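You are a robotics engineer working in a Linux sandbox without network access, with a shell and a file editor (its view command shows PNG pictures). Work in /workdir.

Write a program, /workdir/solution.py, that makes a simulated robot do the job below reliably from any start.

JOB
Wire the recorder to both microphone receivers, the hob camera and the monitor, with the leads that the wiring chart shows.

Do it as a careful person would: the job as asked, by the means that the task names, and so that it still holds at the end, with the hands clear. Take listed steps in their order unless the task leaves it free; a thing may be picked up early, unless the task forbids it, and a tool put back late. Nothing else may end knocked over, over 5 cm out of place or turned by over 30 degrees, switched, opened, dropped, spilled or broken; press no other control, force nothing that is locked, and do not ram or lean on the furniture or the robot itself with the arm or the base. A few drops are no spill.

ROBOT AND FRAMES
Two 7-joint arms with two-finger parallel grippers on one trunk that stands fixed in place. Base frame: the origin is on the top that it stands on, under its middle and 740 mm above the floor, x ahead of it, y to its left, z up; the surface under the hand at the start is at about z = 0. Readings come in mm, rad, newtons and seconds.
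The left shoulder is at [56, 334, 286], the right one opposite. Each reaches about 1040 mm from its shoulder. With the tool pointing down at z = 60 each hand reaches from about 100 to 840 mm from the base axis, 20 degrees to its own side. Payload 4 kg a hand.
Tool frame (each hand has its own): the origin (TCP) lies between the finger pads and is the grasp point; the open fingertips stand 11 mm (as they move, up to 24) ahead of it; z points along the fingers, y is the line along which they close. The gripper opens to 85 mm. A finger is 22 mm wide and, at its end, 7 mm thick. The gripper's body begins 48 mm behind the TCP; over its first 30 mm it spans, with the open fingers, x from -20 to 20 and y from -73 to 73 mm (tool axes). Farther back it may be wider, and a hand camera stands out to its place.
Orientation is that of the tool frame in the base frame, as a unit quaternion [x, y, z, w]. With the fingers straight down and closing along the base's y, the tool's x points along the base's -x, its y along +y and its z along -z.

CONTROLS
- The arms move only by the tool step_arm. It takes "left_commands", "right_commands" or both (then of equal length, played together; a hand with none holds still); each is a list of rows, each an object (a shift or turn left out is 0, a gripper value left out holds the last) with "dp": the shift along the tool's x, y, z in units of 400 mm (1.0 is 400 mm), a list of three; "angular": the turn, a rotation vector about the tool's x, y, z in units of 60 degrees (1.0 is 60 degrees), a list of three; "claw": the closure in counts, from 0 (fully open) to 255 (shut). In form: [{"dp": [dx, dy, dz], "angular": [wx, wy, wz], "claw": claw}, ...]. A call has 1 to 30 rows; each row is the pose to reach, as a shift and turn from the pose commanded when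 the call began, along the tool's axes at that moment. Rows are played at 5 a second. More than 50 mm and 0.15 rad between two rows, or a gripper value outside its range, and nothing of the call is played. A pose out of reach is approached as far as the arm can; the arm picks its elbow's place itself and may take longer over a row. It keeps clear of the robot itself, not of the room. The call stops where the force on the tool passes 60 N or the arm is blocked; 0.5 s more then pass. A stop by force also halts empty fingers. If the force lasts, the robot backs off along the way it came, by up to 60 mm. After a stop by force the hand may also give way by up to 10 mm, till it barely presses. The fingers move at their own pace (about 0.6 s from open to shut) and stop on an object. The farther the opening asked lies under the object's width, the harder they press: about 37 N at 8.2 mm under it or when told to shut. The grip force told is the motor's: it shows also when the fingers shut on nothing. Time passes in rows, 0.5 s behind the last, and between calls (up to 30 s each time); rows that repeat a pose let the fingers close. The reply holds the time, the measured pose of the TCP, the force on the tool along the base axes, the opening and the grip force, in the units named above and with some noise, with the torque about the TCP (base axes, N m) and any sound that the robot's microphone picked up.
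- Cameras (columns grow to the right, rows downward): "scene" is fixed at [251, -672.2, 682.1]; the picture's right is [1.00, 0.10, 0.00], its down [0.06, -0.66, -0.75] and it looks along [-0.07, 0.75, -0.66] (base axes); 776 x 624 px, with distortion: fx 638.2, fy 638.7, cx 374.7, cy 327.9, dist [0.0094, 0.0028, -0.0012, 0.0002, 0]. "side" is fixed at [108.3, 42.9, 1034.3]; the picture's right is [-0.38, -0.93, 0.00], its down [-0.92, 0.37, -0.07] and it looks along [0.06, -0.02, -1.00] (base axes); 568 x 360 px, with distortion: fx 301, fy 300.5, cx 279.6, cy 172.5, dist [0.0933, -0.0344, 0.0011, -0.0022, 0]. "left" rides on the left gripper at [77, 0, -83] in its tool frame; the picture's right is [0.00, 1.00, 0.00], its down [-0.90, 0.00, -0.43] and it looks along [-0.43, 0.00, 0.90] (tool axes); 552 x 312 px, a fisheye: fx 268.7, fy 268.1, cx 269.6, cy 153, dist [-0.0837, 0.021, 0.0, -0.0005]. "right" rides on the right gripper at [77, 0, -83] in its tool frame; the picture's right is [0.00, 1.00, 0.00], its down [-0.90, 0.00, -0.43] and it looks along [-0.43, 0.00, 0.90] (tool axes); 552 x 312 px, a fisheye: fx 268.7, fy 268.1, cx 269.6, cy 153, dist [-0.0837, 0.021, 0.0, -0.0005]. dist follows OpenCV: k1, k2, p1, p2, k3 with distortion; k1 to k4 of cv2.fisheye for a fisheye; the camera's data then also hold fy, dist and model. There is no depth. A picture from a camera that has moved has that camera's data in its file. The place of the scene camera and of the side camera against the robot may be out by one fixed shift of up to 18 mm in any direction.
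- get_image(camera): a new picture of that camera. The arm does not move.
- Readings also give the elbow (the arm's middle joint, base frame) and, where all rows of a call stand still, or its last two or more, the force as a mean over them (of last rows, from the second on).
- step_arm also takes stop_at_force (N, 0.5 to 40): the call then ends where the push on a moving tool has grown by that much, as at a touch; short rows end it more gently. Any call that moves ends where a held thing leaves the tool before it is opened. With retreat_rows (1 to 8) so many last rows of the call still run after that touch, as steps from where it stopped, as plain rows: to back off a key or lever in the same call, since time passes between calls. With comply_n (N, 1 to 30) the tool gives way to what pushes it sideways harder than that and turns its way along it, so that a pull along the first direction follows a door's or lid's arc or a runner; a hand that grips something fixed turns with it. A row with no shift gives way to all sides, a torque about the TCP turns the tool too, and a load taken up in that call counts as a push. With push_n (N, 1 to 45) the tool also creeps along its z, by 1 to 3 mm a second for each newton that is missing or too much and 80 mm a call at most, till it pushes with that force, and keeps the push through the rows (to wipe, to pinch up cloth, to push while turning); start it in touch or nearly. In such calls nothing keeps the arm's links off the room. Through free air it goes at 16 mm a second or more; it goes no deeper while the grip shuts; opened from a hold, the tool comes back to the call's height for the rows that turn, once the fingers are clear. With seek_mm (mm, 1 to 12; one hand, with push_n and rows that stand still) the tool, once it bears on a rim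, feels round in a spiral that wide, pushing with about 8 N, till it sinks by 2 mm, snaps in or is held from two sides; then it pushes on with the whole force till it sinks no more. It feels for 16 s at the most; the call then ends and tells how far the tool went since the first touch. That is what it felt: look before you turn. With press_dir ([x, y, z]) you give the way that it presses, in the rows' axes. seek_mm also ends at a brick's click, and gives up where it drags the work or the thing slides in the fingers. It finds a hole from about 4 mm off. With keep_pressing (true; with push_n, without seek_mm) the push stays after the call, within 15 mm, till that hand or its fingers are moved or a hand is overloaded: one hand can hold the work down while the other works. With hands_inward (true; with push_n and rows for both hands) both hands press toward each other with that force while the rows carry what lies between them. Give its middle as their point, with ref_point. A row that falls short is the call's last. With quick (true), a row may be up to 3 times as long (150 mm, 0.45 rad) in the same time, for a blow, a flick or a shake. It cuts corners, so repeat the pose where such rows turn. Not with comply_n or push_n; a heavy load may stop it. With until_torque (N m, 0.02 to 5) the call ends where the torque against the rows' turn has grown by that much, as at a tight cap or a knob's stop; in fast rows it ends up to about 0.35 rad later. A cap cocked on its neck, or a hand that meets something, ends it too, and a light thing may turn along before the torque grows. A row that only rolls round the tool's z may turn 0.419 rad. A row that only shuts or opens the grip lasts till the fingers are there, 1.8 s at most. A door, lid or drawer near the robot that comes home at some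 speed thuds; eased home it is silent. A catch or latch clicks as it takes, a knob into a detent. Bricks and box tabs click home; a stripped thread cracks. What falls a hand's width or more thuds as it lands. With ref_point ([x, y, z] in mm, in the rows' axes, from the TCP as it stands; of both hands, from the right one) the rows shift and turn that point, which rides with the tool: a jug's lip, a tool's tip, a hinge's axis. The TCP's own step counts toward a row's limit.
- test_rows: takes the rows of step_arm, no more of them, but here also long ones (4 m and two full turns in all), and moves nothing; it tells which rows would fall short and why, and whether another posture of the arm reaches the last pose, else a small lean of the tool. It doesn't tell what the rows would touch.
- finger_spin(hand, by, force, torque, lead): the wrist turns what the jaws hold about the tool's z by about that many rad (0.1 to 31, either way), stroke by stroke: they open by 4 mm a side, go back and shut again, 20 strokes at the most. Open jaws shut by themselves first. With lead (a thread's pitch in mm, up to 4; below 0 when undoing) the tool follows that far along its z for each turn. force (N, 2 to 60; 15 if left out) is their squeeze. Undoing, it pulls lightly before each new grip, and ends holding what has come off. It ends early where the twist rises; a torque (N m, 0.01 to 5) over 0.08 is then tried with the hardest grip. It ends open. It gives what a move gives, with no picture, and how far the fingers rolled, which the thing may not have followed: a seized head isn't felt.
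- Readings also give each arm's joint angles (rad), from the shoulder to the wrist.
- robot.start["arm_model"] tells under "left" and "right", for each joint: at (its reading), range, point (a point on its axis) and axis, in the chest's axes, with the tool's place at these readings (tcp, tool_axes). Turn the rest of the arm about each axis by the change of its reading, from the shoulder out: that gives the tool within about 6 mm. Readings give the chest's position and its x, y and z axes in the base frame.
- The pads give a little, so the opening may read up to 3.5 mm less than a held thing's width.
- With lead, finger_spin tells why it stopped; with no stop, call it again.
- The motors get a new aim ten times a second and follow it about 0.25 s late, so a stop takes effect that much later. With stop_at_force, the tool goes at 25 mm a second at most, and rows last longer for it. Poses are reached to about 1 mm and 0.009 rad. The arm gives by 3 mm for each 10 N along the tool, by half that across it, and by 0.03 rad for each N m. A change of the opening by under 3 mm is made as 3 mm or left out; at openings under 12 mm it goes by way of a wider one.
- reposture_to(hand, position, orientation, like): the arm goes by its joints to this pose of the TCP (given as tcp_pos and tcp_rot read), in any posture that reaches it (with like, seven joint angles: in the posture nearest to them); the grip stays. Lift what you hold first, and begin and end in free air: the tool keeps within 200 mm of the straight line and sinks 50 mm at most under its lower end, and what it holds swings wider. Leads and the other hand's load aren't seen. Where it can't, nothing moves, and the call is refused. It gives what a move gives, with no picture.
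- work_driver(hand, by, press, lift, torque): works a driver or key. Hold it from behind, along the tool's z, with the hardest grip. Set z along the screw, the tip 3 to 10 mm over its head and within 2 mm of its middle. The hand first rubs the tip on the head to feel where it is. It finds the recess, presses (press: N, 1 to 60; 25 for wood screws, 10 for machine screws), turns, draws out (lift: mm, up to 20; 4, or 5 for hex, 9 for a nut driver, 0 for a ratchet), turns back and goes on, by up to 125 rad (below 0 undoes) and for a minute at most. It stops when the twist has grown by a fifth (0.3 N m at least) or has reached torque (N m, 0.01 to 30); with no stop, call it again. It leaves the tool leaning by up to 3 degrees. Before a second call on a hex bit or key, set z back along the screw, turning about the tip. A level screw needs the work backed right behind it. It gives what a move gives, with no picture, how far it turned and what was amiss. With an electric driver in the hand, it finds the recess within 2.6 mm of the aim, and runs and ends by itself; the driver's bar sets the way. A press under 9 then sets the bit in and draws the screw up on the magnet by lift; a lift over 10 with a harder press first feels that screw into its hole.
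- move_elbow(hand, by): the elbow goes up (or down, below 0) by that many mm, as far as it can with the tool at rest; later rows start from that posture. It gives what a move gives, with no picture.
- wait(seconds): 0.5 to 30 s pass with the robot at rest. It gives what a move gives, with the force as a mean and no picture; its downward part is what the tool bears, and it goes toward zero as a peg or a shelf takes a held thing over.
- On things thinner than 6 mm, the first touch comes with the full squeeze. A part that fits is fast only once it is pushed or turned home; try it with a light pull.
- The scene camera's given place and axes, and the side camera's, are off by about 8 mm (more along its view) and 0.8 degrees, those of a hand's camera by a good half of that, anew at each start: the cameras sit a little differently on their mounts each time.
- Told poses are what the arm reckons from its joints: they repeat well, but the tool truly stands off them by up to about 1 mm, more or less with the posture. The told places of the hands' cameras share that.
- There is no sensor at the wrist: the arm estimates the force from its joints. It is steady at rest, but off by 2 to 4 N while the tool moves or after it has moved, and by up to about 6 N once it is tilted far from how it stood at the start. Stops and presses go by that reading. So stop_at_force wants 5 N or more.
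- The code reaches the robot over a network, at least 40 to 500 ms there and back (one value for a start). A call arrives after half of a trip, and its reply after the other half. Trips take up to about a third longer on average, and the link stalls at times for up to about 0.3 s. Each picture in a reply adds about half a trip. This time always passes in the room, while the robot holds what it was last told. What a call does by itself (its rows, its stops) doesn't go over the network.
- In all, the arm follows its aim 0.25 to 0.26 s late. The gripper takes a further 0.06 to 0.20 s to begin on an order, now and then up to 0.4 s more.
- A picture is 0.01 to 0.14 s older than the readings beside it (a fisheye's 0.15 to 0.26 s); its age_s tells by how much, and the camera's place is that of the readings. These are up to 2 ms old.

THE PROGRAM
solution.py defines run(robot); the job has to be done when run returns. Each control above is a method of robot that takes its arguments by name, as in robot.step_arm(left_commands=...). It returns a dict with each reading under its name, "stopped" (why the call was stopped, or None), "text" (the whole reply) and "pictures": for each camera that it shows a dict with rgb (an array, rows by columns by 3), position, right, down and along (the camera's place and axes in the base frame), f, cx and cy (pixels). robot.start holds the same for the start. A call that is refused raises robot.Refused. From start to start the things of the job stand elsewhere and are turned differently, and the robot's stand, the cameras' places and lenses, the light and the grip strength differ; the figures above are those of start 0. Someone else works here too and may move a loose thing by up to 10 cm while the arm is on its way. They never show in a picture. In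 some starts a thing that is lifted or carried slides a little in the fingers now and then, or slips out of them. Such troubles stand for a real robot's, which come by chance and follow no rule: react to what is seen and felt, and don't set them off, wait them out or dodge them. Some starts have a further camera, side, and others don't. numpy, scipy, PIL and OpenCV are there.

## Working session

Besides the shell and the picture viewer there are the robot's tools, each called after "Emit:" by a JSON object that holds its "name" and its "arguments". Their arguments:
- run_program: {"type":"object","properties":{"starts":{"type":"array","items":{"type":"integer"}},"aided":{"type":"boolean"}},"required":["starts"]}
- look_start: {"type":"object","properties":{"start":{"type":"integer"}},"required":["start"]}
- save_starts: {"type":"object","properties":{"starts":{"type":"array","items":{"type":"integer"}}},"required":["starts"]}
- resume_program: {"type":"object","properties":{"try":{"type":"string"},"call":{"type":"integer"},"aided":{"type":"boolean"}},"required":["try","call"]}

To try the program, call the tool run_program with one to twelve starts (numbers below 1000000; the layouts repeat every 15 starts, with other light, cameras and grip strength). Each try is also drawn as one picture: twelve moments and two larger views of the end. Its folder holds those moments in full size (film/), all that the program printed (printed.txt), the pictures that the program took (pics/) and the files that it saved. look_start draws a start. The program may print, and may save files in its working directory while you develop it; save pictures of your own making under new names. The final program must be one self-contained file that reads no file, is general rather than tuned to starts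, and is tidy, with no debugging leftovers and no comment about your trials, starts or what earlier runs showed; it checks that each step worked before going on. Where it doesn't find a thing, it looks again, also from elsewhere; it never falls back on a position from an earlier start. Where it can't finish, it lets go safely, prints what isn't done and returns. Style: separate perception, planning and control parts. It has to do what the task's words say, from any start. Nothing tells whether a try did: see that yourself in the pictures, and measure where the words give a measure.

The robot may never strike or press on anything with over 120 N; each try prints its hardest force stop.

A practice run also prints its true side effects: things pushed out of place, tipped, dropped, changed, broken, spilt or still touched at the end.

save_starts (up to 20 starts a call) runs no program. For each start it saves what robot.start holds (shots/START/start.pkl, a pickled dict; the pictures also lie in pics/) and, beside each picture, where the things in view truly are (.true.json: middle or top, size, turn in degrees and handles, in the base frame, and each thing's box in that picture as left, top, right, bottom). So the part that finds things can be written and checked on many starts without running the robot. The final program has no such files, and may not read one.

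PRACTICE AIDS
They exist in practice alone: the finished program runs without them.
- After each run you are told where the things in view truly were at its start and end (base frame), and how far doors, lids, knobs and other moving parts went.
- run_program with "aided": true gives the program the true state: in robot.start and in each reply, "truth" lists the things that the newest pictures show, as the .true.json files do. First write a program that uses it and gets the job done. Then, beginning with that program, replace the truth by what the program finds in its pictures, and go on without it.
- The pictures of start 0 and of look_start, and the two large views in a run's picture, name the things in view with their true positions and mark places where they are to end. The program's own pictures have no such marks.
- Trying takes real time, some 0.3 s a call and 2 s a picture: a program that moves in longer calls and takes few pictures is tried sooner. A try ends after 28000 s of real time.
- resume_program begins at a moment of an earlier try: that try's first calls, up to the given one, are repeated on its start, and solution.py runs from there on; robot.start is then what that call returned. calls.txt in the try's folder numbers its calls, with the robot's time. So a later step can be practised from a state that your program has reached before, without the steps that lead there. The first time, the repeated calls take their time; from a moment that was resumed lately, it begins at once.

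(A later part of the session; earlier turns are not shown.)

```bash
cd /workdir && cat src/3a_arm.py src/3b_views.py
```

```text
# ======================================================================================
# Planning: the arms and the room
# ======================================================================================

FINGERTIP = 23.5        # ahead of the TCP, at the openings used here
FINGER_HALF = 11
TRAVEL_OPENING = 45
CAMERA_ON_TOOL = shift(77, 0, -83) @ turn("y", -rad(25.5)) @ turn("z", np.pi / 2)


# Balls that fill the hand, in the tool frame: x, y when shut, share of the opening added to y, z, radius.
FINGER_BALLS = [(sx * x, sy * y, sy * share, z, radius) for x, y, share, z, radius in (
    (7.5, 3.5, 0.5, 20, 3.6), (0, 3.5, 0.5, 20, 3.6), (7.5, 3.7, 0.5, 13, 3.8), (6.5, 5, 0.5, 4, 5), (5, 10, 0.5, -12, 9),
    (4, 21, 0.5, -27, 11), (5, 28, 0.5, -50, 12), (5, 44, 0.25, -72, 14), (0, 12, 0, -45, 20), (0, 15, 0, -80, 28))
    for sx in ((1, -1) if x else (1,)) for sy in (1, -1)]
WRIST_BALLS = [(0, 0, 0, -112, 40), (83, 0, 0, -97, 27), (52, 0, 0, -108, 18), (-42, 0, 0, -120, 20),
               *((62, y, 0, -160, 23) for y in (-28, 0, 28)), *((0, 0, 0, z, 47) for z in range(-150, -311, -40))]
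HAND_BALLS = np.array(FINGER_BALLS + WRIST_BALLS, float)
HAND_RADII = HAND_BALLS[:, 4]
TIPS = slice(0, 10)
BULK = slice(14, None)


def hand_balls(poses, opening):
    """The middles of the hand's balls at tool poses; the opening may differ from pose to pose."""
    spread = np.asarray(opening, float)[..., None, None] * HAND_BALLS[:, 2:3] * [0, 1, 0]
    return place(poses, HAND_BALLS[:, [0, 1, 3]] + spread)


class ArmModel:
    """Kinematics of one arm. Every method takes whole arrays of postures or poses."""
    LINK_RADIUS = 50
    SWIVELS = rad([0, -25, 25, -50, 50])

    def __init__(self, start, side):
        told = start["arm_model"][side]
        chest = np.array(start["chest position"], float)
        self.side = side
        self.limits = np.array(told["range"], float)
        self._set_axes(np.array(told["point"]) + chest, unit(np.array(told["axis"], float)))
        straight = self.links(-np.array(told["at"], float))
        self._set_axes(*self._joints(straight))
        self.tool = straight[-1] @ frame(told["tcp"] + chest, np.array(told["tool_axes"]).T)
        self.base, self.shoulder, self.elbow, self.wrist = self.points[[0, 1, 3, 5]]
        self.upper_arm = np.linalg.norm(self.elbow - self.shoulder)
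        self.forearm = np.linalg.norm(self.wrist - self.elbow)
        self.wrist_on_tool = place(inverse(self.tool), [self.wrist])

    def _set_axes(self, points, axes):
        self.points, self.axes = points, axes
        self.twists = np.zeros((7, 4, 4))
        self.twists[:, :3, :3] = np.cross(np.eye(3), axes[:, None])
        self.twists[:, :3, 3] = np.cross(points, axes)

    def _joints(self, links):
        return place(links, self.points[:, None])[..., 0, :], (links[..., :3, :3] @ self.axes[..., None])[..., 0]

    def links(self, postures):
        angles = postures[..., None, None]
        links = np.eye(4) + np.sin(angles) * self.twists + (1 - np.cos(angles)) * (self.twists @ self.twists)
        for joint in range(1, 7):
            links[..., joint, :, :] = links[..., joint - 1, :, :] @ links[..., joint, :, :]
        return links

    def pose(self, postures):
        return self.links(postures)[..., 6, :, :] @ self.tool

    def link_points(self, postures):
        """Points along the upper arm (the first seven) and the forearm."""
        joints = self._joints(self.links(postures))[0]
        return np.concatenate([np.linspace(joints[..., 1, :], joints[..., 3, :], 7, axis=-2),
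                               np.linspace(joints[..., 3, :], joints[..., 5, :], 6, axis=-2)[..., 1:, :]], axis=-2)

    def joint_margin(self, postures):
        """How far the nearest joint is from its limit; the elbow's bend can't be shared, so needs less."""
        room = np.minimum(postures - self.limits[:, 0], self.limits[:, 1] - postures)
        return (room + np.array([0, 0, 0, 0.13, 0, 0, 0])).min(axis=-1)

    def reach_margin(self, poses):
        """How far inside the arm's reach the poses lie; below 0 they are too near or too far."""
        stretch = np.linalg.norm(place(poses, self.wrist_on_tool)[..., 0, :] - self.shoulder, axis=-1)
        length = self.upper_arm + self.forearm
        return np.minimum(stretch - 0.335 * length, 0.99 * length - stretch)

    def in_reach(self, poses):
        return self.reach_margin(poses) > 0

    def settle(self, postures, poses, rounds=2):
        """The postures that reach the poses with the least joint motion, and whether they do."""
        for _ in range(rounds):
            links = self.links(postures)
            now = links[..., 6, :, :] @ self.tool
            points, axes = self._joints(links)
            error = np.concatenate([(poses[..., :3, 3] - now[..., :3, 3]) / 1000,
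                                    np.cross(now[..., :3, :3], poses[..., :3, :3], axis=-2).sum(axis=-1) / 2], axis=-1)
            effect = np.concatenate([np.cross(axes, now[..., None, :3, 3] - points) / 1000, axes], axis=-1)
            pull = np.linalg.solve(np.swapaxes(effect, -1, -2) @ effect + 1e-5 * np.eye(6), error[..., None])
            step = (effect @ pull)[..., 0]
            postures = postures + np.clip(step, -0.5, 0.5)
        return postures, np.abs(step).max(axis=-1) < 0.08

    def follow(self, postures, paths):
        """The postures along paths (n, m, 4, 4) as the arm would take them, and whether it gets through."""
        steps, sound = [], True
        for index in range(paths.shape[1]):
            postures, reached = self.settle(postures, paths[:, index])
            steps.append(postures)
            sound = sound & reached
        return np.stack(steps, axis=1), sound

    def postures_for(self, poses):
        """All postures for poses (n, 4, 4) with the elbow swivelled from its highest place.

        Gives the number of the pose, the swivel and the posture for each one that is in range.
        """
        index, swivel, shoulder_way, wrist_way = grid(np.arange(len(poses)), self.SWIVELS, (1, -1), (1, -1))
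        poses = poses[index]
        reach = place(poses, self.wrist_on_tool)[:, 0] - self.shoulder
        stretch = np.linalg.norm(reach, axis=1, keepdims=True)
        along = reach / stretch
        across = unit(np.cross([0, 0, 1], along))
        outward = np.cos(swivel)[:, None] * np.cross(along, across) + np.sin(swivel)[:, None] * across
        cosine = np.clip((self.upper_arm ** 2 + stretch ** 2 - self.forearm ** 2)
                         / (2 * self.upper_arm * stretch), -1, 0.999)
        upper = cosine * along + np.sqrt(1 - cosine ** 2) * outward
        fore = unit(reach - self.upper_arm * upper)
        hinge = unit(np.cross(upper, fore))
        upper_axes, fore_axes = (np.stack([np.cross(hinge, link), hinge, link], axis=-1) for link in (upper, fore))
        hand_axes = np.swapaxes(fore_axes, 1, 2) @ poses[:, :3, :3] @ self.tool[:3, :3].T
        bend = np.arccos((upper * fore).sum(axis=1))
        angles = np.column_stack([*self._zyz(upper_axes, shoulder_way), bend, *self._zyz(hand_axes, wrist_way)])
        postures, sound = self.settle(angles * np.sign(self.axes.sum(axis=1)), poses, rounds=4)
        postures = wrap(postures)
        sound &= self.joint_margin(postures) > 0.15
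        return index[sound], swivel[sound], postures[sound]

    @staticmethod
    def _zyz(axes, way):
        return (np.arctan2(way * axes[:, 1, 2], way * axes[:, 0, 2]), way * np.arccos(np.clip(axes[:, 2, 2], -1, 1)),
                np.arctan2(way * axes[:, 2, 1], -way * axes[:, 2, 0]))


def block(x, y, top, half_x=0.0, half_y=0.0, radius=0.0, heading=0.0, bottom=-1000.0):
    """An upright obstacle: a rectangle grown by a radius, between two heights."""
    return x, y, top, half_x, half_y, radius, heading, bottom


def block_at(pose, start, end, half_width, top, **more):
    """A block that reaches from start to end along the x axis of a pose."""
    x, y, _ = place(pose, [[(start + end) / 2, 0, 0]])[0]
    return block(x, y, top, (end - start) / 2, half_width, heading=heading_of(pose), **more)


def gap(blocks, centres, radii, most=60.0):
    """The least distance of a set of balls (..., n, 3) from the blocks, counted up to most."""
    least = np.full(centres.shape[:-1], most)
    radii = np.broadcast_to(radii, least.shape)
    x, y, z = np.moveaxis(centres, -1, 0)
    underside = z - radii - most
    for middle_x, middle_y, top, half_x, half_y, radius, heading, bottom in blocks:
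        near = underside < top
        dx, dy, height = x[near] - middle_x, y[near] - middle_y, z[near]
        cos, sin = np.cos(heading), np.sin(heading)
        out_x, out_y = np.abs(cos * dx + sin * dy) - half_x, np.abs(cos * dy - sin * dx) - half_y
        beside = np.maximum(np.hypot(np.maximum(out_x, 0), np.maximum(out_y, 0)) - radius, 0)
        over = np.maximum(np.maximum(height - top, bottom - height), 0)
        least[near] = np.minimum(least[near], np.hypot(beside, over) - radii[near])
    return least.min(axis=-1)


class Room:
    """What stands fixed round the work: the robot's own mast and arms, the devices, the chart, the wall."""
    BEHIND = ((140, 200), (210, 370), (390, 2000))      # from how far behind the sockets all is occupied, and how high
    CEILING = [block(0, 0, 2000, 2000, 2000, bottom=1000)]
    MAST = [block(0, 0, 47, radius=52), block(-23, 0, 115, 93, 30, bottom=86)] + [
        block(-0.2 * max(top - 150, 0), 0, top, radius=32 if top > 100 else 22, bottom=top - 100)
        for top in range(100, 1101, 100)]

    def __init__(self, arms):
        self.arms = arms
        self.devices = [block_at(shift(320), depth, 900, 2000, top) for depth, top in ((-30, 180), *self.BEHIND)]
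        self.margins = []

    def set_devices(self, sockets):
        """Puts the devices where their sockets were found; all round them counts as occupied."""
        poses = {name: socket.pose for name, socket in sockets.items()}
        poses["recorder"] = blend(poses["MIC 1"], poses["MON"], 0.5)
        self.devices = [block_at(poses[name], *box) for name, boxes in DEVICE_BOXES.items() for box in boxes]
        self.devices += [block_at(poses["recorder"], depth, 900, 2000, top) for depth, top in self.BEHIND]
        sideways = [socket.pose[1, 3] for socket in sockets.values()]
        self.margins = [block(0, max(sideways) + 1230, 130, 2000, 1000), block(0, min(sideways) - 1230, 130, 2000, 1000)]

    @staticmethod
    def column(arm):
        x, y, _ = arm.base
        return [block(x, y, 220, radius=50), block(x, y, 350, radius=62, bottom=220)]

    def parked(self, side):
        """The upper arm stands upright over its column while an arm is parked."""
        x, y, _ = self.arms[side].base
        return [block(x, y, 780, radius=70, bottom=350)]

    def fixed(self):
        columns = [part for arm in self.arms.values() for part in self.column(arm)]
        return self.MAST + self.CEILING + self.devices + self.margins + columns

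    def arm_blocks(self, side, posture):
        """An arm that stands still, as an obstacle to the other."""
        arm = self.arms[side]
        points = np.concatenate([arm.link_points(posture), place(arm.pose(posture), shift(z=[-230, -150, -70, -20])[:, :3, 3])])
        radii = [55] * (len(points) - 4) + [80] * 4
        return [block(x, y, z + r, radius=r, bottom=z - r) for (x, y, z), r in zip(points, radii)]

    def link_gap(self, side, postures, others):
        """How far the arm's links keep from the room, from other blocks, and from its own hand and column."""
        arm = self.arms[side]
        points = arm.link_points(postures)
        foreign = self.MAST + self.devices + self.margins + others + self.column(self.arms[opposite(side)])
        hand = hand_balls(arm.pose(postures), TRAVEL_OPENING)[..., len(FINGER_BALLS) - 8:, None, :]
        own = np.linalg.norm(hand - points[..., None, :5, :], axis=-1).min(axis=-1) - HAND_RADII[len(FINGER_BALLS) - 8:]
        return np.minimum.reduce([gap(foreign, points, arm.LINK_RADIUS), own.min(axis=-1) - arm.LINK_RADIUS,
                                  gap(self.column(arm), points[..., 6:, :], arm.LINK_RADIUS),
                                  points[..., 2].min(axis=-1) - 150])


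def opposite(side):
    return SIDES[1 - SIDES.index(side)]


class Router:
    """Finds postures for the empty hand and ways between them, well above the things on the table."""
    FLOOR = 62
    CLEARANCE = 12

    def __init__(self, room):
        self.room = room
        self.random = np.random.default_rng(0)

    def clearance(self, side, postures, others):
        hand = hand_balls(self.room.arms[side].pose(postures), TRAVEL_OPENING)
        return np.minimum.reduce([gap(self.room.fixed() + others, hand, HAND_RADII),
                                  (hand[..., 2] - HAND_RADII).min(axis=-1) - self.FLOOR + self.CLEARANCE,
                                  self.room.link_gap(side, postures, others)])

    def best_posture(self, side, now, poses, costs, others):
        """The cheapest free posture for any of the poses, with its cost; the way there counts too."""
        arm = self.room.arms[side]
        reachable = arm.in_reach(poses)
        index, swivel, postures = arm.postures_for(poses[reachable])
        costs = costs[reachable][index] + 0.5 * np.abs(swivel) + travel_cost(now, postures)
        for chunk in np.array_split(np.argsort(costs), len(costs) // 100 + 1):
            free = chunk[self.clearance(side, postures[chunk], others) > 2 * self.CLEARANCE]
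            if len(free):
                return costs[free[0]], postures[free[0]]
        return np.inf, None

    def route(self, side, start, goal, others):
        """Postures to pass through, on straight lines in joint space, ending with the goal."""
        limits = self.room.arms[side].limits
        at_ends = self.clearance(side, np.array([start, goal]), others)

        def is_free(first, second):
            way = np.linspace(first, second, int(np.abs(second - first).max() / 0.03) + 2)
            from_ends = np.abs(way[:, None] - [start, goal]).max(axis=2)
            needed = np.minimum((at_ends - 1 + 20 * from_ends).min(axis=1), 2 * self.CLEARANCE)
            return (self.clearance(side, way, others) > needed).all()

        if is_free(start, goal):
            return [goal]
        for spread in (0.25, 0.5, 0.9, 1.4):
            nodes = start + self.random.uniform(-0.2, 1.2, (400, 1)).clip(0, 1) * (goal - start)
            nodes = np.clip(nodes + self.random.normal(0, spread, nodes.shape), limits[:, 0] + 0.1, limits[:, 1] - 0.1)
            nodes = np.vstack([start, goal, nodes[self.clearance(side, nodes, others) > 3 * self.CLEARANCE][:120]])
            way = self._search(nodes, is_free)
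            if way:
                return way
        raise Setback(f"no free way for the {side} arm")

    @staticmethod
    def _search(nodes, is_free):
        """The shortest free way from node 0 to node 1; an edge is checked only once it is on a shortest way."""
        lengths = np.linalg.norm(nodes[:, None] - nodes, axis=2) ** 1.3 + 0.6
        checked = set()
        for _ in range(250):
            previous = csgraph.dijkstra(lengths, indices=0, return_predecessors=True)[1]
            way = [1]
            while way[0] > 0:
                way.insert(0, previous[way[0]])
            if way[0] < 0:
                return None
            for edge in zip(way, way[1:]):
                if edge not in checked and not is_free(*nodes[list(edge)]):
                    lengths[edge] = lengths[edge[::-1]] = np.inf
                    break
                checked.add(edge)
            else:
                return list(nodes[way[1:]])
        return None


def travel_cost(now, postures):
    return 0.25 * np.abs(postures - now).max(axis=-1) + 0.05 * np.abs(postures - now).sum(axis=-1)


def looking_at(target, heading, tilt, distance):
    """Tool poses that show the target in the part of the picture that the fingers never hide."""
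    ahead = (CAMERA_ON_TOOL @ turn("x", rad(10)) @ shift(z=distance))[..., :3, 3]
    return shift(*target) @ pointing_down(heading, tilt) @ shift(*np.moveaxis(-ahead, -1, 0))


def views(target, heading=0, tilt=25, distance=250):
    """Tool poses for a look at the target, near the one asked for (in degrees), with their costs."""
    more_heading, more_tilt, further = grid((0, -15, 15, -30, 30), (0, -10, 10, -20), (1, 1.2, 1.45, 1.7))
    poses = looking_at(target, rad(heading + more_heading), rad(tilt + more_tilt), distance * further)
    return poses, np.abs(more_heading) / 12 + np.abs(more_tilt) / 8 + 8 * (further - 1)
```

```bash
cd /workdir && sed -n 1,330p src/3c_moves.py
```

```text
# ======================================================================================
# Planning: how to take a plug and where to bring it
# ======================================================================================

CARRY_HEIGHT = 68       # of a plug's axis, over the plugs that are already seated
STAND_OFF = 14          # of a plug's tip from its socket
TOW_LIFT = 17
FINGER_CLEARANCE = 0.7  # over the table
CRAMPED = 75            # a plug that is nearer to the devices than this is hard to take
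HOVER, ABOVE, GRASP = 0, 2, 3   # places in a move's path


@dataclass
class Move:
    """One grasp and what follows it. The path ends in a socket, or where the thing is laid down again."""
    cost: float
    side: str
    posture: np.ndarray     # at the start of the path
    path: np.ndarray        # tool poses
    opening: float          # of the fingers before the grasp
    width: float            # of what they shut on
    leeway: tuple           # how much less or more they may hold
    release: float          # their opening afterwards
    plug: Plug
    held: np.ndarray        # the tool's pose in the frame of the plug, where it holds that by its body
    socket: str

    @property
    def spot(self):
        return place(self.path[GRASP], [[0, 0, FINGERTIP]])[0, :2]


class Options(dict):
    """Named arrays with one entry for each option; one of them is its cost."""

    def __getattr__(self, name):
        return self[name]

    def __len__(self):
        return len(self["cost"])

    def pick(self, which):
        return Options({name: values[which] for name, values in self.items()})

    def cheapest(self, count, limit=np.inf):
        order = np.argsort(self.cost, kind="stable")[:count]
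        return self.pick(order[self.cost[order] < limit])

    def times(self, **ranges):
        """Every option with every combination of the further values."""
        index, *values = grid(np.arange(len(self)), *ranges.values())
        return Options(self.pick(index), **dict(zip(ranges, values)))


def combinations(**ranges):
    return Options(cost=np.zeros(1)).times(**ranges)


def hold(height, lean, backward=0):
    """The tool pose that reaches down to the table round a thing at the origin, which lies that high over it.

    The fingers lean toward the thing's x axis; the camera is behind them or, with backward, before them.
    """
    depth, tilt = height - FINGER_CLEARANCE, lean * (1 - 2 * backward)
    slope = np.maximum(np.tan(np.abs(tilt)), 1e-6)
    pad_middle = np.sign(tilt) * (np.minimum(depth / slope, 2 * FINGER_HALF) - depth * slope) / 2
    lowest_corner = shift(-np.sign(tilt) * FINGER_HALF, 0, -FINGERTIP)
    return turn("z", np.pi * backward) @ shift(-pad_middle, 0, -depth) @ pointing_down(0, tilt) @ lowest_corner


def plug_blocks(shape, pose):
    z = pose[2, 3]
    return [block_at(pose, -BODY_HALF, BODY_HALF, shape.width / 2, z + shape.height / 2, bottom=z - shape.height / 2),
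            block_at(pose, BODY_HALF, BODY_HALF + shape.tip_length, shape.tip_width / 2, z + 3, bottom=z - 3),
            block_at(pose, -BODY_HALF - RELIEF, -BODY_HALF, 4, z + 4, bottom=z - 4)]


def plug_balls(shape, poses):
    """Middles and radii of balls along plugs at the poses, from the sleeve to the tip."""
    tips = BODY_HALF + np.array([0.35, 0.7, 1]) * (shape.tip_length - shape.tip_width / 2)
    return (place(poses, [(x, 0, 0) for x in (-24, -8, 8, *tips)]),
            np.array([5, *[shape.width / 2] * 2, *[shape.tip_width / 2] * 3]))


def level_gap(points, centres, radii, most=30.0):
    """How far a set of balls (..., n, 3) keeps from the points, as seen from above."""
    distances = KDTree(points[:, :2]).query(centres[..., :2], k=[3], distance_upper_bound=most + np.max(radii))[0]
    return np.minimum(distances[..., 0] - radii, most).min(axis=-1, initial=most)


def finger_gap(points, grasps, between):
    """How far a cable's points keep from the open fingers and, if asked, from the room between them."""
    spots = place(grasps.grasp, [[0, 0, FINGERTIP]])[:, 0]
    points = points[KDTree(spots[:, :2]).query(points[:, :2])[0] < 60]
    x, y, z = np.moveaxis(place(inverse(grasps.grasp), np.vstack([points, np.full((4, 3), 1e4)])), -1, 0)
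    outward = np.abs(y) - grasps.opening[:, None] / 2
    off = np.maximum.reduce([np.abs(x) - FINGER_HALF, z - FINGERTIP, outward - 7 - 0.3 * np.maximum(10 - z, 0)])
    return np.partition(off if between else np.maximum(off, -outward), 3)[:, 3] - CABLE_RADIUS


def straightened(home, jammed, socket):
    """The tool's pose at home for a plug that jammed as it had turned in the fingers.

    A jack's pin was in the hole at the jammed pose, which tells where it points from its body's middle.
    A video plug is taken to point down, as it does when its tail lay on a cable.
    """
    seat, reach = socket.pose @ shift(-BODY_HALF), BODY_HALF + socket.shape.tip_length
    if not socket.shape.round:
        return seat @ shift(reach) @ turn("y", -rad(6)) @ shift(-reach) @ inverse(seat) @ home
    body = jammed @ inverse(home) @ seat
    depth = place(inverse(socket.pose) @ body, [[reach, 0, 0]])[0, 0]
    x, y, z = place(inverse(body) @ socket.pose, [[depth, 0, 0]])[0]
    return seat @ shift(0, -y, 0) @ turn("y", np.clip(np.arctan2(z, x), -0.15, 0.15)) @ inverse(seat) @ home


def shortfall(gaps, least, wanted, weight):
    """The cost of passing closer than wanted; under the least gap it can't be done."""
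    return np.where(gaps < least, np.inf, weight * np.clip((wanted - gaps) / (wanted - least), 0, 1))


def tilt_cost(lean):
    """Leaning back a little holds a plug best and keeps the hand off the devices."""
    return np.interp(np.degrees(lean), (-40, -10, 0, 10, 15, 20, 30, 40), (2.0, 0.7, 0.3, 0, 0.05, 0.2, 0.8, 1.6))


class Grasper:
    """Lists the ways to take one plug, by its body or by its cable, with what is in the hand's way as costs.

    A grasp's own awkwardness is part of its cost. Its anchor is the pose of the thing once it is held.
    """

    def __init__(self, plug, table, solid, failed, near):
        self.plug = plug
        self.solid = solid
        self.failed = failed
        self.near = near
        self.loose = [part for other in table.plugs for part in plug_blocks(other.shape, other.pose)]
        self.cables = table.cable_points()
        self.foreign = table.cable_points(without=plug)
        self.guesswork = 0 if plug.sure else 6

    def across(self):
        """Grasps across the plug's body. One that is askew turns the plug as the fingers shut, or holds it so."""
        plug, shape = self.plug, self.plug.shape
        grasps = combinations(
            askew=rad(np.arange(-45, 46, 15)), lean=rad([-40, -30, -20, -10, 0, 5, 10, 15, 20, 30, 40]),
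            backward=(0, 1), along=(-4, -9, 2, 9, 31) if shape.round else (-4, -9, 2, 9), play=(13, 8))
        askew, lean, along = grasps.askew, grasps.lean, grasps.along
        depth = 10 if shape is VIDEO_ON_EDGE else shape.height
        grasps["held"] = shift(along, 0, (shape.height - depth) / 2) @ hold(depth / 2, lean, grasps.backward)
        grasps["anchor"] = plug.pose @ shift(along) @ turn("z", askew) @ shift(-along)
        grasps["grasp"] = grasps.anchor @ grasps.held
        grasps["width"] = np.where(along > BODY_HALF, shape.tip_width, shape.width)
        grasps["opening"] = (grasps.width + grasps.play + 2 * FINGER_HALF * np.abs(np.sin(askew))) / np.cos(askew)
        grasps["under"] = np.full(len(grasps), 2.5)
        grasps["over"] = np.where(askew == 0, 1.8, grasps.opening - grasps.width - 2)
        grasps["awkward"] = (tilt_cost(lean) + 0.8 * grasps.backward + np.minimum(0.1 * np.abs(along + 4), 1.6)
                             + np.interp(np.abs(askew), rad([0, 15, 45]), (0, 0.9, 3.2)) + 0.08 * (13 - grasps.play)
                             + self.guesswork)
        jammed = (askew != 0) & (gap(self.solid, *plug_balls(shape, grasps.anchor)) < 3)
        weak = (shape is VIDEO_ON_EDGE) & (np.abs(lean) > rad(25))
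        grasps = self._rate(grasps.pick((grasps.opening < 64) & ~jammed & ~weak)).cheapest(None)
        kinds = np.column_stack([grasps.askew, grasps.lean, grasps.backward, grasps.along < 5])
        return grasps.pick(np.unique(kinds, axis=0, return_index=True)[1])

    def end_to_end(self):
        """Grasps of a video plug between its tip and a rear corner, beside the sleeve; they need no room at its side."""
        plug, slant = self.plug, rad(8)
        grasps = combinations(side=(-1, 1), lean=rad([0, 6, 12]), backward=(0, 1), width=(44.5,), opening=(55,),
                              under=(25,), over=(8,))
        corner = shift(-BODY_HALF, 5.8 * grasps.side) @ turn("z", -grasps.side * (slant + np.pi / 2))
        pad = hold(plug.shape.height / 2, grasps.lean, grasps.backward)
        edge = place(pad, [(way * FINGER_HALF, 0, FINGERTIP) for way in (-1, 1)])[..., 0].max(axis=1)
        grasps["held"] = corner @ shift(-edge, grasps.side * (grasps.width / 2 - 0.7)) @ pad
        grasps["anchor"] = np.tile(plug.pose, (len(grasps), 1, 1))
        grasps["grasp"] = grasps.anchor @ grasps.held
        grasps["awkward"] = 3 + 0.3 * grasps.backward + 3 * grasps.lean + self.guesswork
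        return self._rate(grasps)

    def by_cable(self):
        cable = self.plug.cable
        grasps = combinations(index=np.arange(2, len(cable) - 2, 3), askew=rad([-45, -25, 0, 25, 45]),
                              lean=rad([-33, -22, -10, 0, 10, 22, 33]), backward=(0, 1),
                              width=(2 * CABLE_RADIUS,), under=(2.5,), over=(0.6,))
        index, askew = grasps.index, grasps.askew
        forward = cable[index - 2] - cable[index + 2]
        heading = np.arctan2(forward[:, 1], forward[:, 0])
        grasps["anchor"] = shift(*cable[index].T, CABLE_RADIUS) @ turn("z", heading + askew)
        grasps["grasp"] = grasps.anchor @ hold(CABLE_RADIUS, grasps.lean, grasps.backward)
        grasps["opening"] = (20 + 14 * np.abs(np.sin(askew))) / np.cos(askew)
        grasps["awkward"] = (0.8 + 1.2 * askew ** 2 + 5 * grasps.lean ** 2 + 0.2 * grasps.backward
                             + index * CABLE_STEP / 120)
        return self._rate(grasps)

    def _rate(self, grasps):
        """Adds to the grasps' costs what is in the hand's way, and drops those that can't be done."""
        if self.near is not None:
            grasps = grasps.pick(np.linalg.norm(grasps.anchor[:, :2, 3] - self.near, axis=1) < 45)
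        balls = hand_balls(grasps.grasp, grasps.opening)
        grasps["cost"] = (grasps.awkward + shortfall(gap(self.solid, balls, HAND_RADII), 3, 12, 1.5)
                          + shortfall((balls[..., 2] - HAND_RADII)[:, BULK].min(axis=1), 8, 15, 0.5)
                          + shortfall(gap(self.loose, balls[:, TIPS], HAND_RADII[TIPS]), 1, 5, 1.2))
        grasps = grasps.pick(np.isfinite(grasps.cost))
        if len(grasps) and not self.plug.socket:
            cable_gap = np.minimum(finger_gap(self.cables, grasps, False) + 1, finger_gap(self.foreign, grasps, True))
            grasps["cost"] = grasps.cost + np.interp(cable_gap, (-4, -1, 1, 4), (8, 2.5, 0.7, 0))
        for failed in self.failed:
            step = inverse(failed) @ grasps.grasp
            alike = (np.linalg.norm(step[:, :3, 3], axis=1) < 15) & (np.trace(step, axis1=1, axis2=2) > 3.9)
            grasps["cost"] = grasps.cost + 1.5 * alike
        return grasps


class MovePlanner:
    """Chooses the next move for a lead.

    A plug goes straight into a socket where that can be done. Otherwise it is first brought
    to a better place, by its body or, where the fingers have no room there, by its cable.
    One that stands on its edge is laid flat, and one that is only part way in is put in anew.
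    """
    DETOUR = 4.0        # the cost of bringing a plug to a better place first

    def __init__(self, room, table, sockets):
        self.room = room
        self.table = table
        self.sockets = sockets
        self.failed = []            # grasps that did not work
        self.dead_ends = {colour: [] for colour in table.shapes}    # poses that its plugs had to be moved from
        self.crossed = {}           # for a lead whose ends were laid crosswise: the way from the lower plug
                                    # to the upper one, and whether that was the left one before

    def best_move(self, plugs, names, starts, near=None, make_way=()):
        """The cheapest move for one of the plugs and one of the named sockets, or None.

        starts gives each arm's posture and what its use costs. With near, the arm already
        hovers over that spot: the move begins at its posture, and with a grasp close by.
        With make_way, the plug is to be taken away from before those sockets, but its lead is not to be finished.
        """
        self.solid = self.room.fixed() + [part for plug in self.table.inserted.values() if plug not in plugs
                                          for part in plug_blocks(plug.shape, plug.pose)]
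        self.lanes = [block_at(self.sockets[name].pose, -150, 0, 45, 50) for name in make_way]
        self.starts, self.near, self.best = starts, near, None
        graspers = [Grasper(plug, self.table, self.solid, self.failed, near) for plug in plugs]
        across = {grasper.plug: grasper.across() for grasper in graspers}
        for plug, grasps in across.items():
            if plug.socket:
                self._consider(plug, self._out_and_in(plug, grasps), plug.socket)
            elif plug.shape is not VIDEO_ON_EDGE and (not make_way or len(names) == 2):
                for name in names:
                    self._consider(plug, self._into_socket(plug, grasps, name, names), name)
        for grasper in [grasper for grasper in graspers if not grasper.plug.socket]:
            plug = grasper.plug
            for grasps in [across[plug], grasper.end_to_end()] if plug.shape is VIDEO else [across[plug]]:
                if len(grasps) and self._limit(plug) > self.DETOUR:
                    self._consider(plug, self._to_better_place(plug, grasps, names))
            if self._limit(plug) > self.DETOUR + 1 and len(pinches := grasper.by_cable()):
                self._consider(plug, self._tows(plug, pinches, names))
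        return self.best

    def way_back(self, move, pose):
        """Tool poses that take what the hand holds back along its way, the last one down on the table.

        A plug is laid on the best place near that way; a cable is let down where it is.
        """
        way = move.path[GRASP + 1:-1]
        way = way[np.argmin(np.linalg.norm(way[:, :3, 3] - pose[:3, 3], axis=1))::-1]
        if move.held is None:
            return [pose, shift(z=move.path[GRASP][2, 3] - pose[2, 3]) @ pose]
        index, back = grid(np.arange(len(way)), (15, 40, 65))
        over = shift(-back) @ way[index]
        down = shift(z=move.plug.shape.height / 2 - (over @ inverse(move.held))[:, 2, 3]) @ over
        steps = np.stack([over, (over + down) / 2, down], axis=1)
        clearance = gap(self.solid, hand_balls(steps, move.opening), HAND_RADII).min(axis=1)
        costs = (np.minimum(self._readiness(move.plug, down @ inverse(move.held), list(self.sockets)), 20)
                 + 0.1 * index + back / 100 + shortfall(clearance, 3, 12, 2)
                 + np.where(self.room.arms[move.side].in_reach(steps).all(axis=1), 0, np.inf))
        best = np.argmin(costs)
        return [*way[:index[best] + 1], over[best], down[best]] if np.isfinite(costs[best]) else [*way, move.path[GRASP]]

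    def note_failure(self, move):
        self.failed.append(move.path[GRASP])
        if move.held is not None and not move.socket:
            self.dead_ends[move.plug.colour].append(move.path[-1] @ inverse(move.held))

    def note_shift(self, move, pose):
        """Remembers that the plug was brought elsewhere on the table, by a hand that is now at the pose."""
        plug, twin = move.plug, self._loose_twin(move.plug)
        self.dead_ends[plug.colour].append(plug.pose)
        moved = shift(*(pose - move.path[GRASP])[:2, 3]) @ plug.pose
        if twin and (self._is_upper(plug) or self._crosses(plug, moved)):
            self.crossed[plug.colour] = moved[:2, 3] - twin.place, self._is_left(plug)

    # ---- a lead's two plugs

    def _loose_twin(self, plug):
        twin = self.table.twin(plug)
        return None if twin is None or twin.socket or plug.socket else twin

    def _crosses(self, plug, poses):
        """Whether the plug would lie on or beyond its twin's axis at the poses."""
        twin = self._loose_twin(plug)
        beside = twin.pose[:2, 1] * np.sign((plug.place - twin.place) @ twin.pose[:2, 1])
        return (poses[..., :2, 3] - twin.place) @ beside < 15

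    def _is_upper(self, plug):
        return plug.colour in self.crossed and (plug.place - self._loose_twin(plug).place) @ self.crossed[plug.colour][0] > 0

    def _is_left(self, plug):
        """Whether this is the left one of the two plugs, or was so before they were crossed."""
        if plug.colour in self.crossed:
            return self._is_upper(plug) == self.crossed[plug.colour][1]
        twin = self._loose_twin(plug)
        return (plug.place - twin.place) @ (plug.pose[:2, 1] + twin.pose[:2, 1]) > 0

    def _out_of_turn(self, plug):
        """Of crossed ends the upper is to go first, or it would be lifted along. Otherwise the plug nearer
        the devices is, or the other's cable would come to hang over it."""
        twin = self._loose_twin(plug)
        if twin and plug.colour in self.crossed:
            return 0 if self._is_upper(plug) else 10
        if twin is None or twin.place[0] < plug.place[0] + 10:
            return 0
        return np.interp(self.table.ground.front - twin.place[0], (CRAMPED - 15, CRAMPED + 45), (9, 2))

    def _twist(self, plug, name, names):
        """The left one of two plugs is to go to the left socket, or the lead would come to lie in a curl."""
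        if self._loose_twin(plug) is None or len(names) < 2:
            return 0
```

```bash
cd /workdir && sed -n 331,600p src/3c_moves.py
```

```text
        is_left_socket = name == max(names, key=lambda other: self.sockets[other].pose[1, 3])
        return 0 if self._is_left(plug) == is_left_socket else 2.5

    def _entangling(self, plug, poses):
        """The cost of laying the plug beyond its twin, or where that may get to as the lead drags it along."""
        twin = self._loose_twin(plug)
        if twin is None:
            return 0
        body, radii = plug_balls(plug.shape, poses)
        ahead = twin.pose[:3, 0]
        dragged = ((poses[:, :3, 3] - plug.pose[:3, 3]) @ ahead)[:, None, None] * ahead
        least = np.min([gap(plug_blocks(twin.shape, twin.pose), body - share * dragged, radii) for share in (0.5, 1)], axis=0)
        return np.interp(least, (0, 20), (3, 0)) + self._crosses(plug, poses)

    # ---- helpers

    def _limit(self, plug):
        """What a move of this plug may cost if it is to beat the best one so far."""
        return self.best.cost - self._out_of_turn(plug) if self.best else np.inf

    def _loose(self, but):
        return [part for plug in self.table.plugs if plug is not but for part in plug_blocks(plug.shape, plug.pose)]

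    def _cables_over(self, plug, height):
        cables = self.table.cable_points(without=plug)
        return cables[cables[:, 2] > height]

    # ---- paths

    @staticmethod
    def _approach(grasps):
        """From where the camera has a good view of the spot down to the grasp."""
        above = shift(z=16) @ grasps.grasp
        return [shift(-share * grasps.aside, 0, share * 32) @ above @ shift(z=-share * 48)
                for share in (1, 0.5, 0)] + [grasps.grasp]

    def _slide_out(self, plug, height):
        """The least shift after which the plug can rise to the height without scraping along anything or
        lifting a cable on its nose, and the cost of what remains of that."""
        length, angle = grid((0, 5, 10, 20, 30, 42), rad(np.arange(0, 360, 30)))
        offsets = length[:, None] * np.column_stack([np.cos(angle), np.sin(angle)])
        rising = shift(*offsets.T[..., None], np.linspace(0, height - plug.pose[2, 3], 7)) @ plug.pose
        balls, radii = plug_balls(plug.shape, rising)
        cover = level_gap(self._cables_over(plug, 5), balls[:, 0, 2:], radii[2:], most=3)
        pushed = gap(self._loose(but=plug), balls[:, 0], radii + 8, most=0)
        best = np.argmax(gap(self.solid, balls, radii, most=9).min(axis=1) + 0.6 * cover + 0.2 * pushed - 0.05 * length)
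        return offsets[best], length[best] / 40 + np.interp(cover[best], (-3, 1), (3, 0))

    def _carry(self, plug, options, goal):
        """Poses of a held plug that gets clear, rises, and swings to the goal on a line that may bulge; adds their cost."""
        offset, cover_cost = self._slide_out(plug, options.height.max(initial=0))
        first, last = options.anchor[:, :2, 3] + offset, goal[..., :2, 3]
        heading, low = heading_of(options.anchor), plug.pose[2, 3]
        swing = wrap(heading_of(goal) - heading)
        poses = [shift(*first.T, z) @ turn("z", heading) for z in (low + 4, (low + options.height) / 2)]
        for share in np.linspace(0, 1, 10):
            x, y = (first + share * (last - first)).T
            poses.append(shift(x - options.bulge * np.sin(np.pi * share), y, options.height)
                         @ turn("z", heading + share * swing) @ turn("x", share * options.roll))
        balls, radii = plug_balls(plug.shape, np.stack(poses[1:], axis=1))
        cost = cover_cost + shortfall(gap(self.solid, balls, radii).min(axis=1, initial=60), 2, 8, 0.5)
        for height in np.unique(options.height):
            these = options.height == height
            crossing = level_gap(self._cables_over(plug, height - 12), balls[these, 3:, 1::2], 14, most=5).min(axis=1)
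            cost[these] += np.interp(crossing, (-6, 5), (1.5, 0))
        options["cost"] = options.cost + cost
        return poses

    def _into_socket(self, plug, grasps, name, names):
        shape, socket = plug.shape, self.sockets[name]
        options = grasps.pick((np.abs(grasps.askew) < rad(35)) & (grasps.lean > rad(-5)) & (grasps.along < 5)).times(
            roll=rad([0, -15, 15, -30, 30] if shape.round else [0]), bulge=(0, 40, -35, 80), aside=(0, 35),
            height=(CARRY_HEIGHT,))
        options["cost"] = (options.cost + 1.6 * np.abs(options.roll) + np.abs(options.bulge) / 130 + options.aside / 150
                           + np.linalg.norm(socket.pose[:2, 3] - plug.place) / 300 + self._twist(plug, name, names)
                           + 2 * (np.abs(options.askew) > rad(20)))
        options = options.cheapest(1500, self._limit(plug))
        before = socket.pose @ shift(-BODY_HALF - shape.tip_length - STAND_OFF)
        entering = [pose @ turn("x", options.roll) for pose in (before, socket.pose @ shift(-BODY_HALF))]
        return self._with_path(options, self._carry(plug, options, before) + entering)

    def _out_and_in(self, plug, grasps):
        options = grasps.pick((grasps.askew == 0) & (grasps.lean > rad(-5)) & (grasps.along < 5)).times(aside=(0, 35))
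        home = self.sockets[plug.socket].pose @ shift(-BODY_HALF)
        return self._with_path(options, [home @ shift(-plug.shape.tip_length - STAND_OFF), home])

    def _with_path(self, options, plug_poses):
        options["path"] = np.stack(self._approach(options) + [pose @ options.held for pose in plug_poses], axis=1)
        options["release"] = options.width + 12
        options["tether"] = np.full(len(options), CABLE_LENGTH + RELIEF)
        return options

    def _can_insert(self, side, name, held):
        """Whether the arm has a posture in which it holds a plug so before the socket."""
        arm, socket = self.room.arms[side], self.sockets[name]
        rolls = turn("x", rad([-25, 0, 25] if socket.shape.round else [0]))
        poses = socket.pose @ shift(-BODY_HALF - socket.shape.tip_length - STAND_OFF) @ rolls @ held
        postures = arm.postures_for(poses[arm.in_reach(poses)])[2]
        return len(postures) > 0 and (self.room.link_gap(side, postures, []) > 15).any()

    def _readiness(self, plug, poses, names):
        """What it would cost to take the plug from each of the poses to one of the sockets, roughly."""
        shape, loose = self.table.shapes[plug.colour], self._loose(but=plug)
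        body, radii = plug_balls(shape, poses)
        cheapest = 11 - gap(self.solid, body, radii, most=100) / 30
        for lean in rad([0, 10, 25]):
            held = shift(-4) @ hold(shape.height / 2, lean)
            grasps = poses @ held
            balls = hand_balls(grasps, shape.width + 13)
            cost = (tilt_cost(lean) + shortfall(gap(self.solid, balls, HAND_RADII), 4, 35, 2.5)
                    + shortfall(gap(loose, balls[:, TIPS], HAND_RADII[TIPS]), 2, 25, 2))
            for (side, arm), name in itertools.product(self.room.arms.items(), names):
                if self._can_insert(side, name, held):
                    margin = np.minimum(arm.reach_margin(grasps), arm.reach_margin(shift(z=48) @ grasps @ shift(z=-48)))
                    far = np.linalg.norm(poses[:, :2, 3] - self.sockets[name].pose[:2, 3], axis=1) / 500
                    cheapest = np.minimum(cheapest, cost + far + np.interp(margin, (-150, 0, 20), (8, 3.5, 0)))
        cover = level_gap(self.table.cable_points(without=plug), body, radii + np.array([3, 14, 8, 0, 0, 0]), most=15)
        return (cheapest + shortfall(gap(self.solid + loose, body, radii), 2, 15, 1)
                + np.interp(cover, (-8, 2, 15), (5, 1.2, 0)) + np.interp(gap(self.lanes, body, radii), (-5, 20), (8, 0))
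                + np.interp(poses[:, 0, 3], (20, 50, 90), (20, 4, 0)) + 0.8 * np.maximum(np.abs(heading_of(poses)) - 1.6, 0)
                + self._entangling(plug, poses) + self._retracing(plug, poses))

    def _retracing(self, plug, poses):
        """The cost of laying the plug much as it lies now, or as it has lain to no avail."""
        ends = np.array([plug.pose, *self.dead_ends[plug.colour]])
        apart = np.hypot(np.linalg.norm(poses[:, None, :2, 3] - ends[:, :2, 3], axis=2),
                         50 * wrap(heading_of(poses)[:, None] - heading_of(ends)))
        return np.interp(apart, (15, 55), (2.5, 0)).sum(axis=1)

    def _to_better_place(self, plug, grasps, names):
        """Lays the plug down elsewhere.

        One on its edge is rolled so far that it falls flat when it is let go, and best
        with its lead stretched out, as a cable in tight bends would stand it up again.
        """
        on_edge, twin = plug.shape is VIDEO_ON_EDGE, self.table.twin(plug)
        x, y, swing = grid(self.table.ground.front - np.arange(60, 201, 20), np.arange(-200, 201, 20),
                           rad(np.arange(-100, 101, 20)))
        goals = shift(x, plug.place[1] + y, plug.shape.height / 2 + 2 * on_edge) @ turn("z", heading_of(plug.pose) + swing)
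        distance = np.linalg.norm(goals[:, :2, 3] - plug.place, axis=1)
        places = Options(goal=goals, cost=self._readiness(plug, goals, names) + distance / 100 + 0.6 * np.abs(swing))
        if on_edge and twin and twin.socket:
            places["cost"] = places.cost + np.maximum(330 - np.linalg.norm(goals[:, :2, 3] - twin.place, axis=1), 0) / 60
        places = places.cheapest(200)
        options = grasps.times(choice=np.arange(len(places)), roll=rad([-48, 48] if on_edge else [0]), bulge=(0,),
                               aside=(0, 35), height=(36, CARRY_HEIGHT))
        options["cost"] = (self.DETOUR + options.cost - 0.5 * options.awkward + places.cost[options.choice]
                           + options.aside / 150 + (options.height - 36) / 100)
        options = options.cheapest(6000, self._limit(plug))
        goal = places.goal[options.choice]
        return self._with_path(options, self._carry(plug, options, goal) + [goal @ turn("x", options.roll)])

    def _rate_pulls(self, plug, index, pulls, names):
        """What each of the pulls at a point of the plug's cable is worth, by where and past what it brings the plug.

        A short piece of cable is stiff enough to take the plug along sideways or to push it; a long one only draws it.
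        """
        back, length = unit(plug.cable[index] - plug.place), index * CABLE_STEP + BODY_HALF + RELIEF
        drawn = np.maximum(pulls @ back, 0)[:, None]
        moved = np.maximum(drawn - 20, 0) * back + np.interp(length, (80, 130, 190), (0.95, 0.8, 0.4)) * (pulls - drawn * back)
        passed = shift(*(moved.T[..., None] * np.linspace(0, 1, 7))) @ plug.pose
        gaps = gap(self.solid + self._loose(but=plug), *plug_balls(plug.shape, passed), most=3)
        return (self._readiness(plug, passed[:, -1], names) + np.interp(gaps[:, 0] - gaps.min(axis=1), (0, 8), (0, 4))
                + np.linalg.norm(pulls - moved, axis=1) / 40 + np.maximum(-unit(pulls) @ back, 0) * length / 30)

    def _tows(self, plug, grasps, names):
        grasps = grasps.cheapest(None)
        grasps = grasps.pick(np.array([np.sum(grasps.index[:k] == index) < 5 for k, index in enumerate(grasps.index)]))
        length, angle = grid((50, 75, 100, 135, 170), rad(np.arange(0, 360, 15)))
        pulls = length[:, None] * np.column_stack([np.cos(angle), np.sin(angle)])
        indices, of_grasp = np.unique(grasps.index, return_inverse=True)
        rating = np.array([self._rate_pulls(plug, index, pulls, names) for index in indices])
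        options = Options(grasps, row=of_grasp).times(choice=np.arange(len(pulls)), aside=(0, 35), release=(36,))
        options["cost"] = (self.DETOUR + options.cost + rating[options.row, options.choice] + length[options.choice] / 150
                           + options.aside / 150)
        options = options.cheapest(4000, self._limit(plug))
        pull = pulls[options.choice]
        lifted = [shift(*(share * pull).T, TOW_LIFT) @ options.grasp for share in np.linspace(0, 1, 7)]
        tips = place(np.stack(lifted[1:], axis=1), [[0, 0, FINGERTIP]])[:, :, 0]
        crossing = level_gap(self._cables_over(plug, TOW_LIFT - 3), tips, 16, most=5)
        options["cost"] = options.cost + np.interp(crossing, (-6, 5), (2.5, 0))
        options["path"] = np.stack(self._approach(options) + lifted + [shift(z=2 - TOW_LIFT) @ lifted[-1]], axis=1)
        options["tether"] = CABLE_LENGTH - options.index * CABLE_STEP
        return options

    # ---- the choice

    def _consider(self, plug, options, name=None):
        """Checks the options, the cheapest first, until none of the rest can beat the best move so far."""
        options = options.cheapest(None)
        reachable = np.array([self.room.arms[side].in_reach(options.path).all(axis=1) for side in self.starts])
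        options = options.pick(reachable.any(axis=0))
        for first in range(0, len(options), 60):
            some = options.pick(slice(first, first + 60))
            if some.cost[0] + 0.5 >= self._limit(plug):
                return
            some["cost"] = some.cost + self._rate_path(plug, some, name)
            some = some.cheapest(None, self._limit(plug))
            for side in self.starts:
                self._assign(plug, some.pick(self.room.arms[side].in_reach(some.path).all(axis=1)), side, name)

    def _rate_path(self, plug, options, name):
        """What the hand passes on its way, what hides the spot from its camera, and how taut the lead gets."""
        path = options.path
        openings = np.where(np.arange(path.shape[1]) <= GRASP, options.opening[:, None], options.width[:, None])
        openings[:, -1] = options.release
        balls = hand_balls(path, openings)
        gaps = gap(self.solid, balls, HAND_RADII)
        sight = np.linspace(options.anchor[:, :3, 3], (path[:, HOVER] @ CAMERA_ON_TOOL)[:, :3, 3], 12, axis=1)
        cost = (shortfall(gaps[:, HOVER], 16, 25, 0.3) + shortfall(gaps[:, HOVER + 1:-1].min(axis=1), 3, 10, 0.6)
                + shortfall(gaps[:, -1], 2, 8, 0.8) + np.interp(gap(self.solid, sight[:, 1:], 0), (0, 10), (1.2, 0)))
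        if name is None:
            cost += shortfall(gap(self._loose(but=plug), balls[:, -1, TIPS], HAND_RADII[TIPS]), 1, 6, 1)
        twin = self.table.twin(plug)
        if twin and twin.socket:
            slack = options.tether[:, None] - np.linalg.norm(path[:, GRASP:, :2, 3] - twin.tail[:2], axis=2)
            cost += np.where(slack.min(axis=1) < np.minimum(slack[:, 0] - 15, 70), np.inf, 0)
        return cost

    def _assign(self, plug, options, side, name):
        """Tries the options with one arm, in every posture that it could begin them in."""
        arm = self.room.arms[side]
        now, surcharge = self.starts[side]
        if not len(options):
            return
        if self.near is None:
            index, swivel, postures = arm.postures_for(options.path[:, HOVER])
            costs = options.cost[index] + surcharge + 0.5 * np.abs(swivel) + travel_cost(now, postures)
        else:
            index = np.arange(len(options))
            postures, _ = arm.settle(np.tile(now, (len(options), 1)), options.path[:, HOVER], rounds=4)
            change = np.abs(postures - now).max(axis=1)
            costs = options.cost + np.where(change < 0.6, change, np.inf)
        tried = Options(index=index, posture=postures, cost=costs).cheapest(None, self._limit(plug))
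        if not len(tried):
            return
        steps, sound = arm.follow(tried.posture, options.path[tried.index])
        sound &= np.abs(np.diff(steps, axis=1)).max(axis=(1, 2)) < 0.6
        tried["cost"] = np.where(sound, tried.cost + shortfall(arm.joint_margin(steps).min(axis=1), 0.15, 0.45, 1.2), np.inf)
        tried = Options(tried, steps=steps).cheapest(60, self._limit(plug))
        gaps = self.room.link_gap(side, tried.steps, self.room.parked(opposite(side))).min(axis=1, initial=60)
        tried["cost"] = tried.cost + shortfall(gaps, 15, 50, 1.0)
        tried = tried.cheapest(1, self._limit(plug))
        if len(tried):
            option = options.pick(tried.index[0])
            self.best = Move(tried.cost[0] + self._out_of_turn(plug), side, tried.posture[0], option.path, option.opening,
                             option.width, (option.under, option.over), option.release, plug, option.get("held"), name)
```

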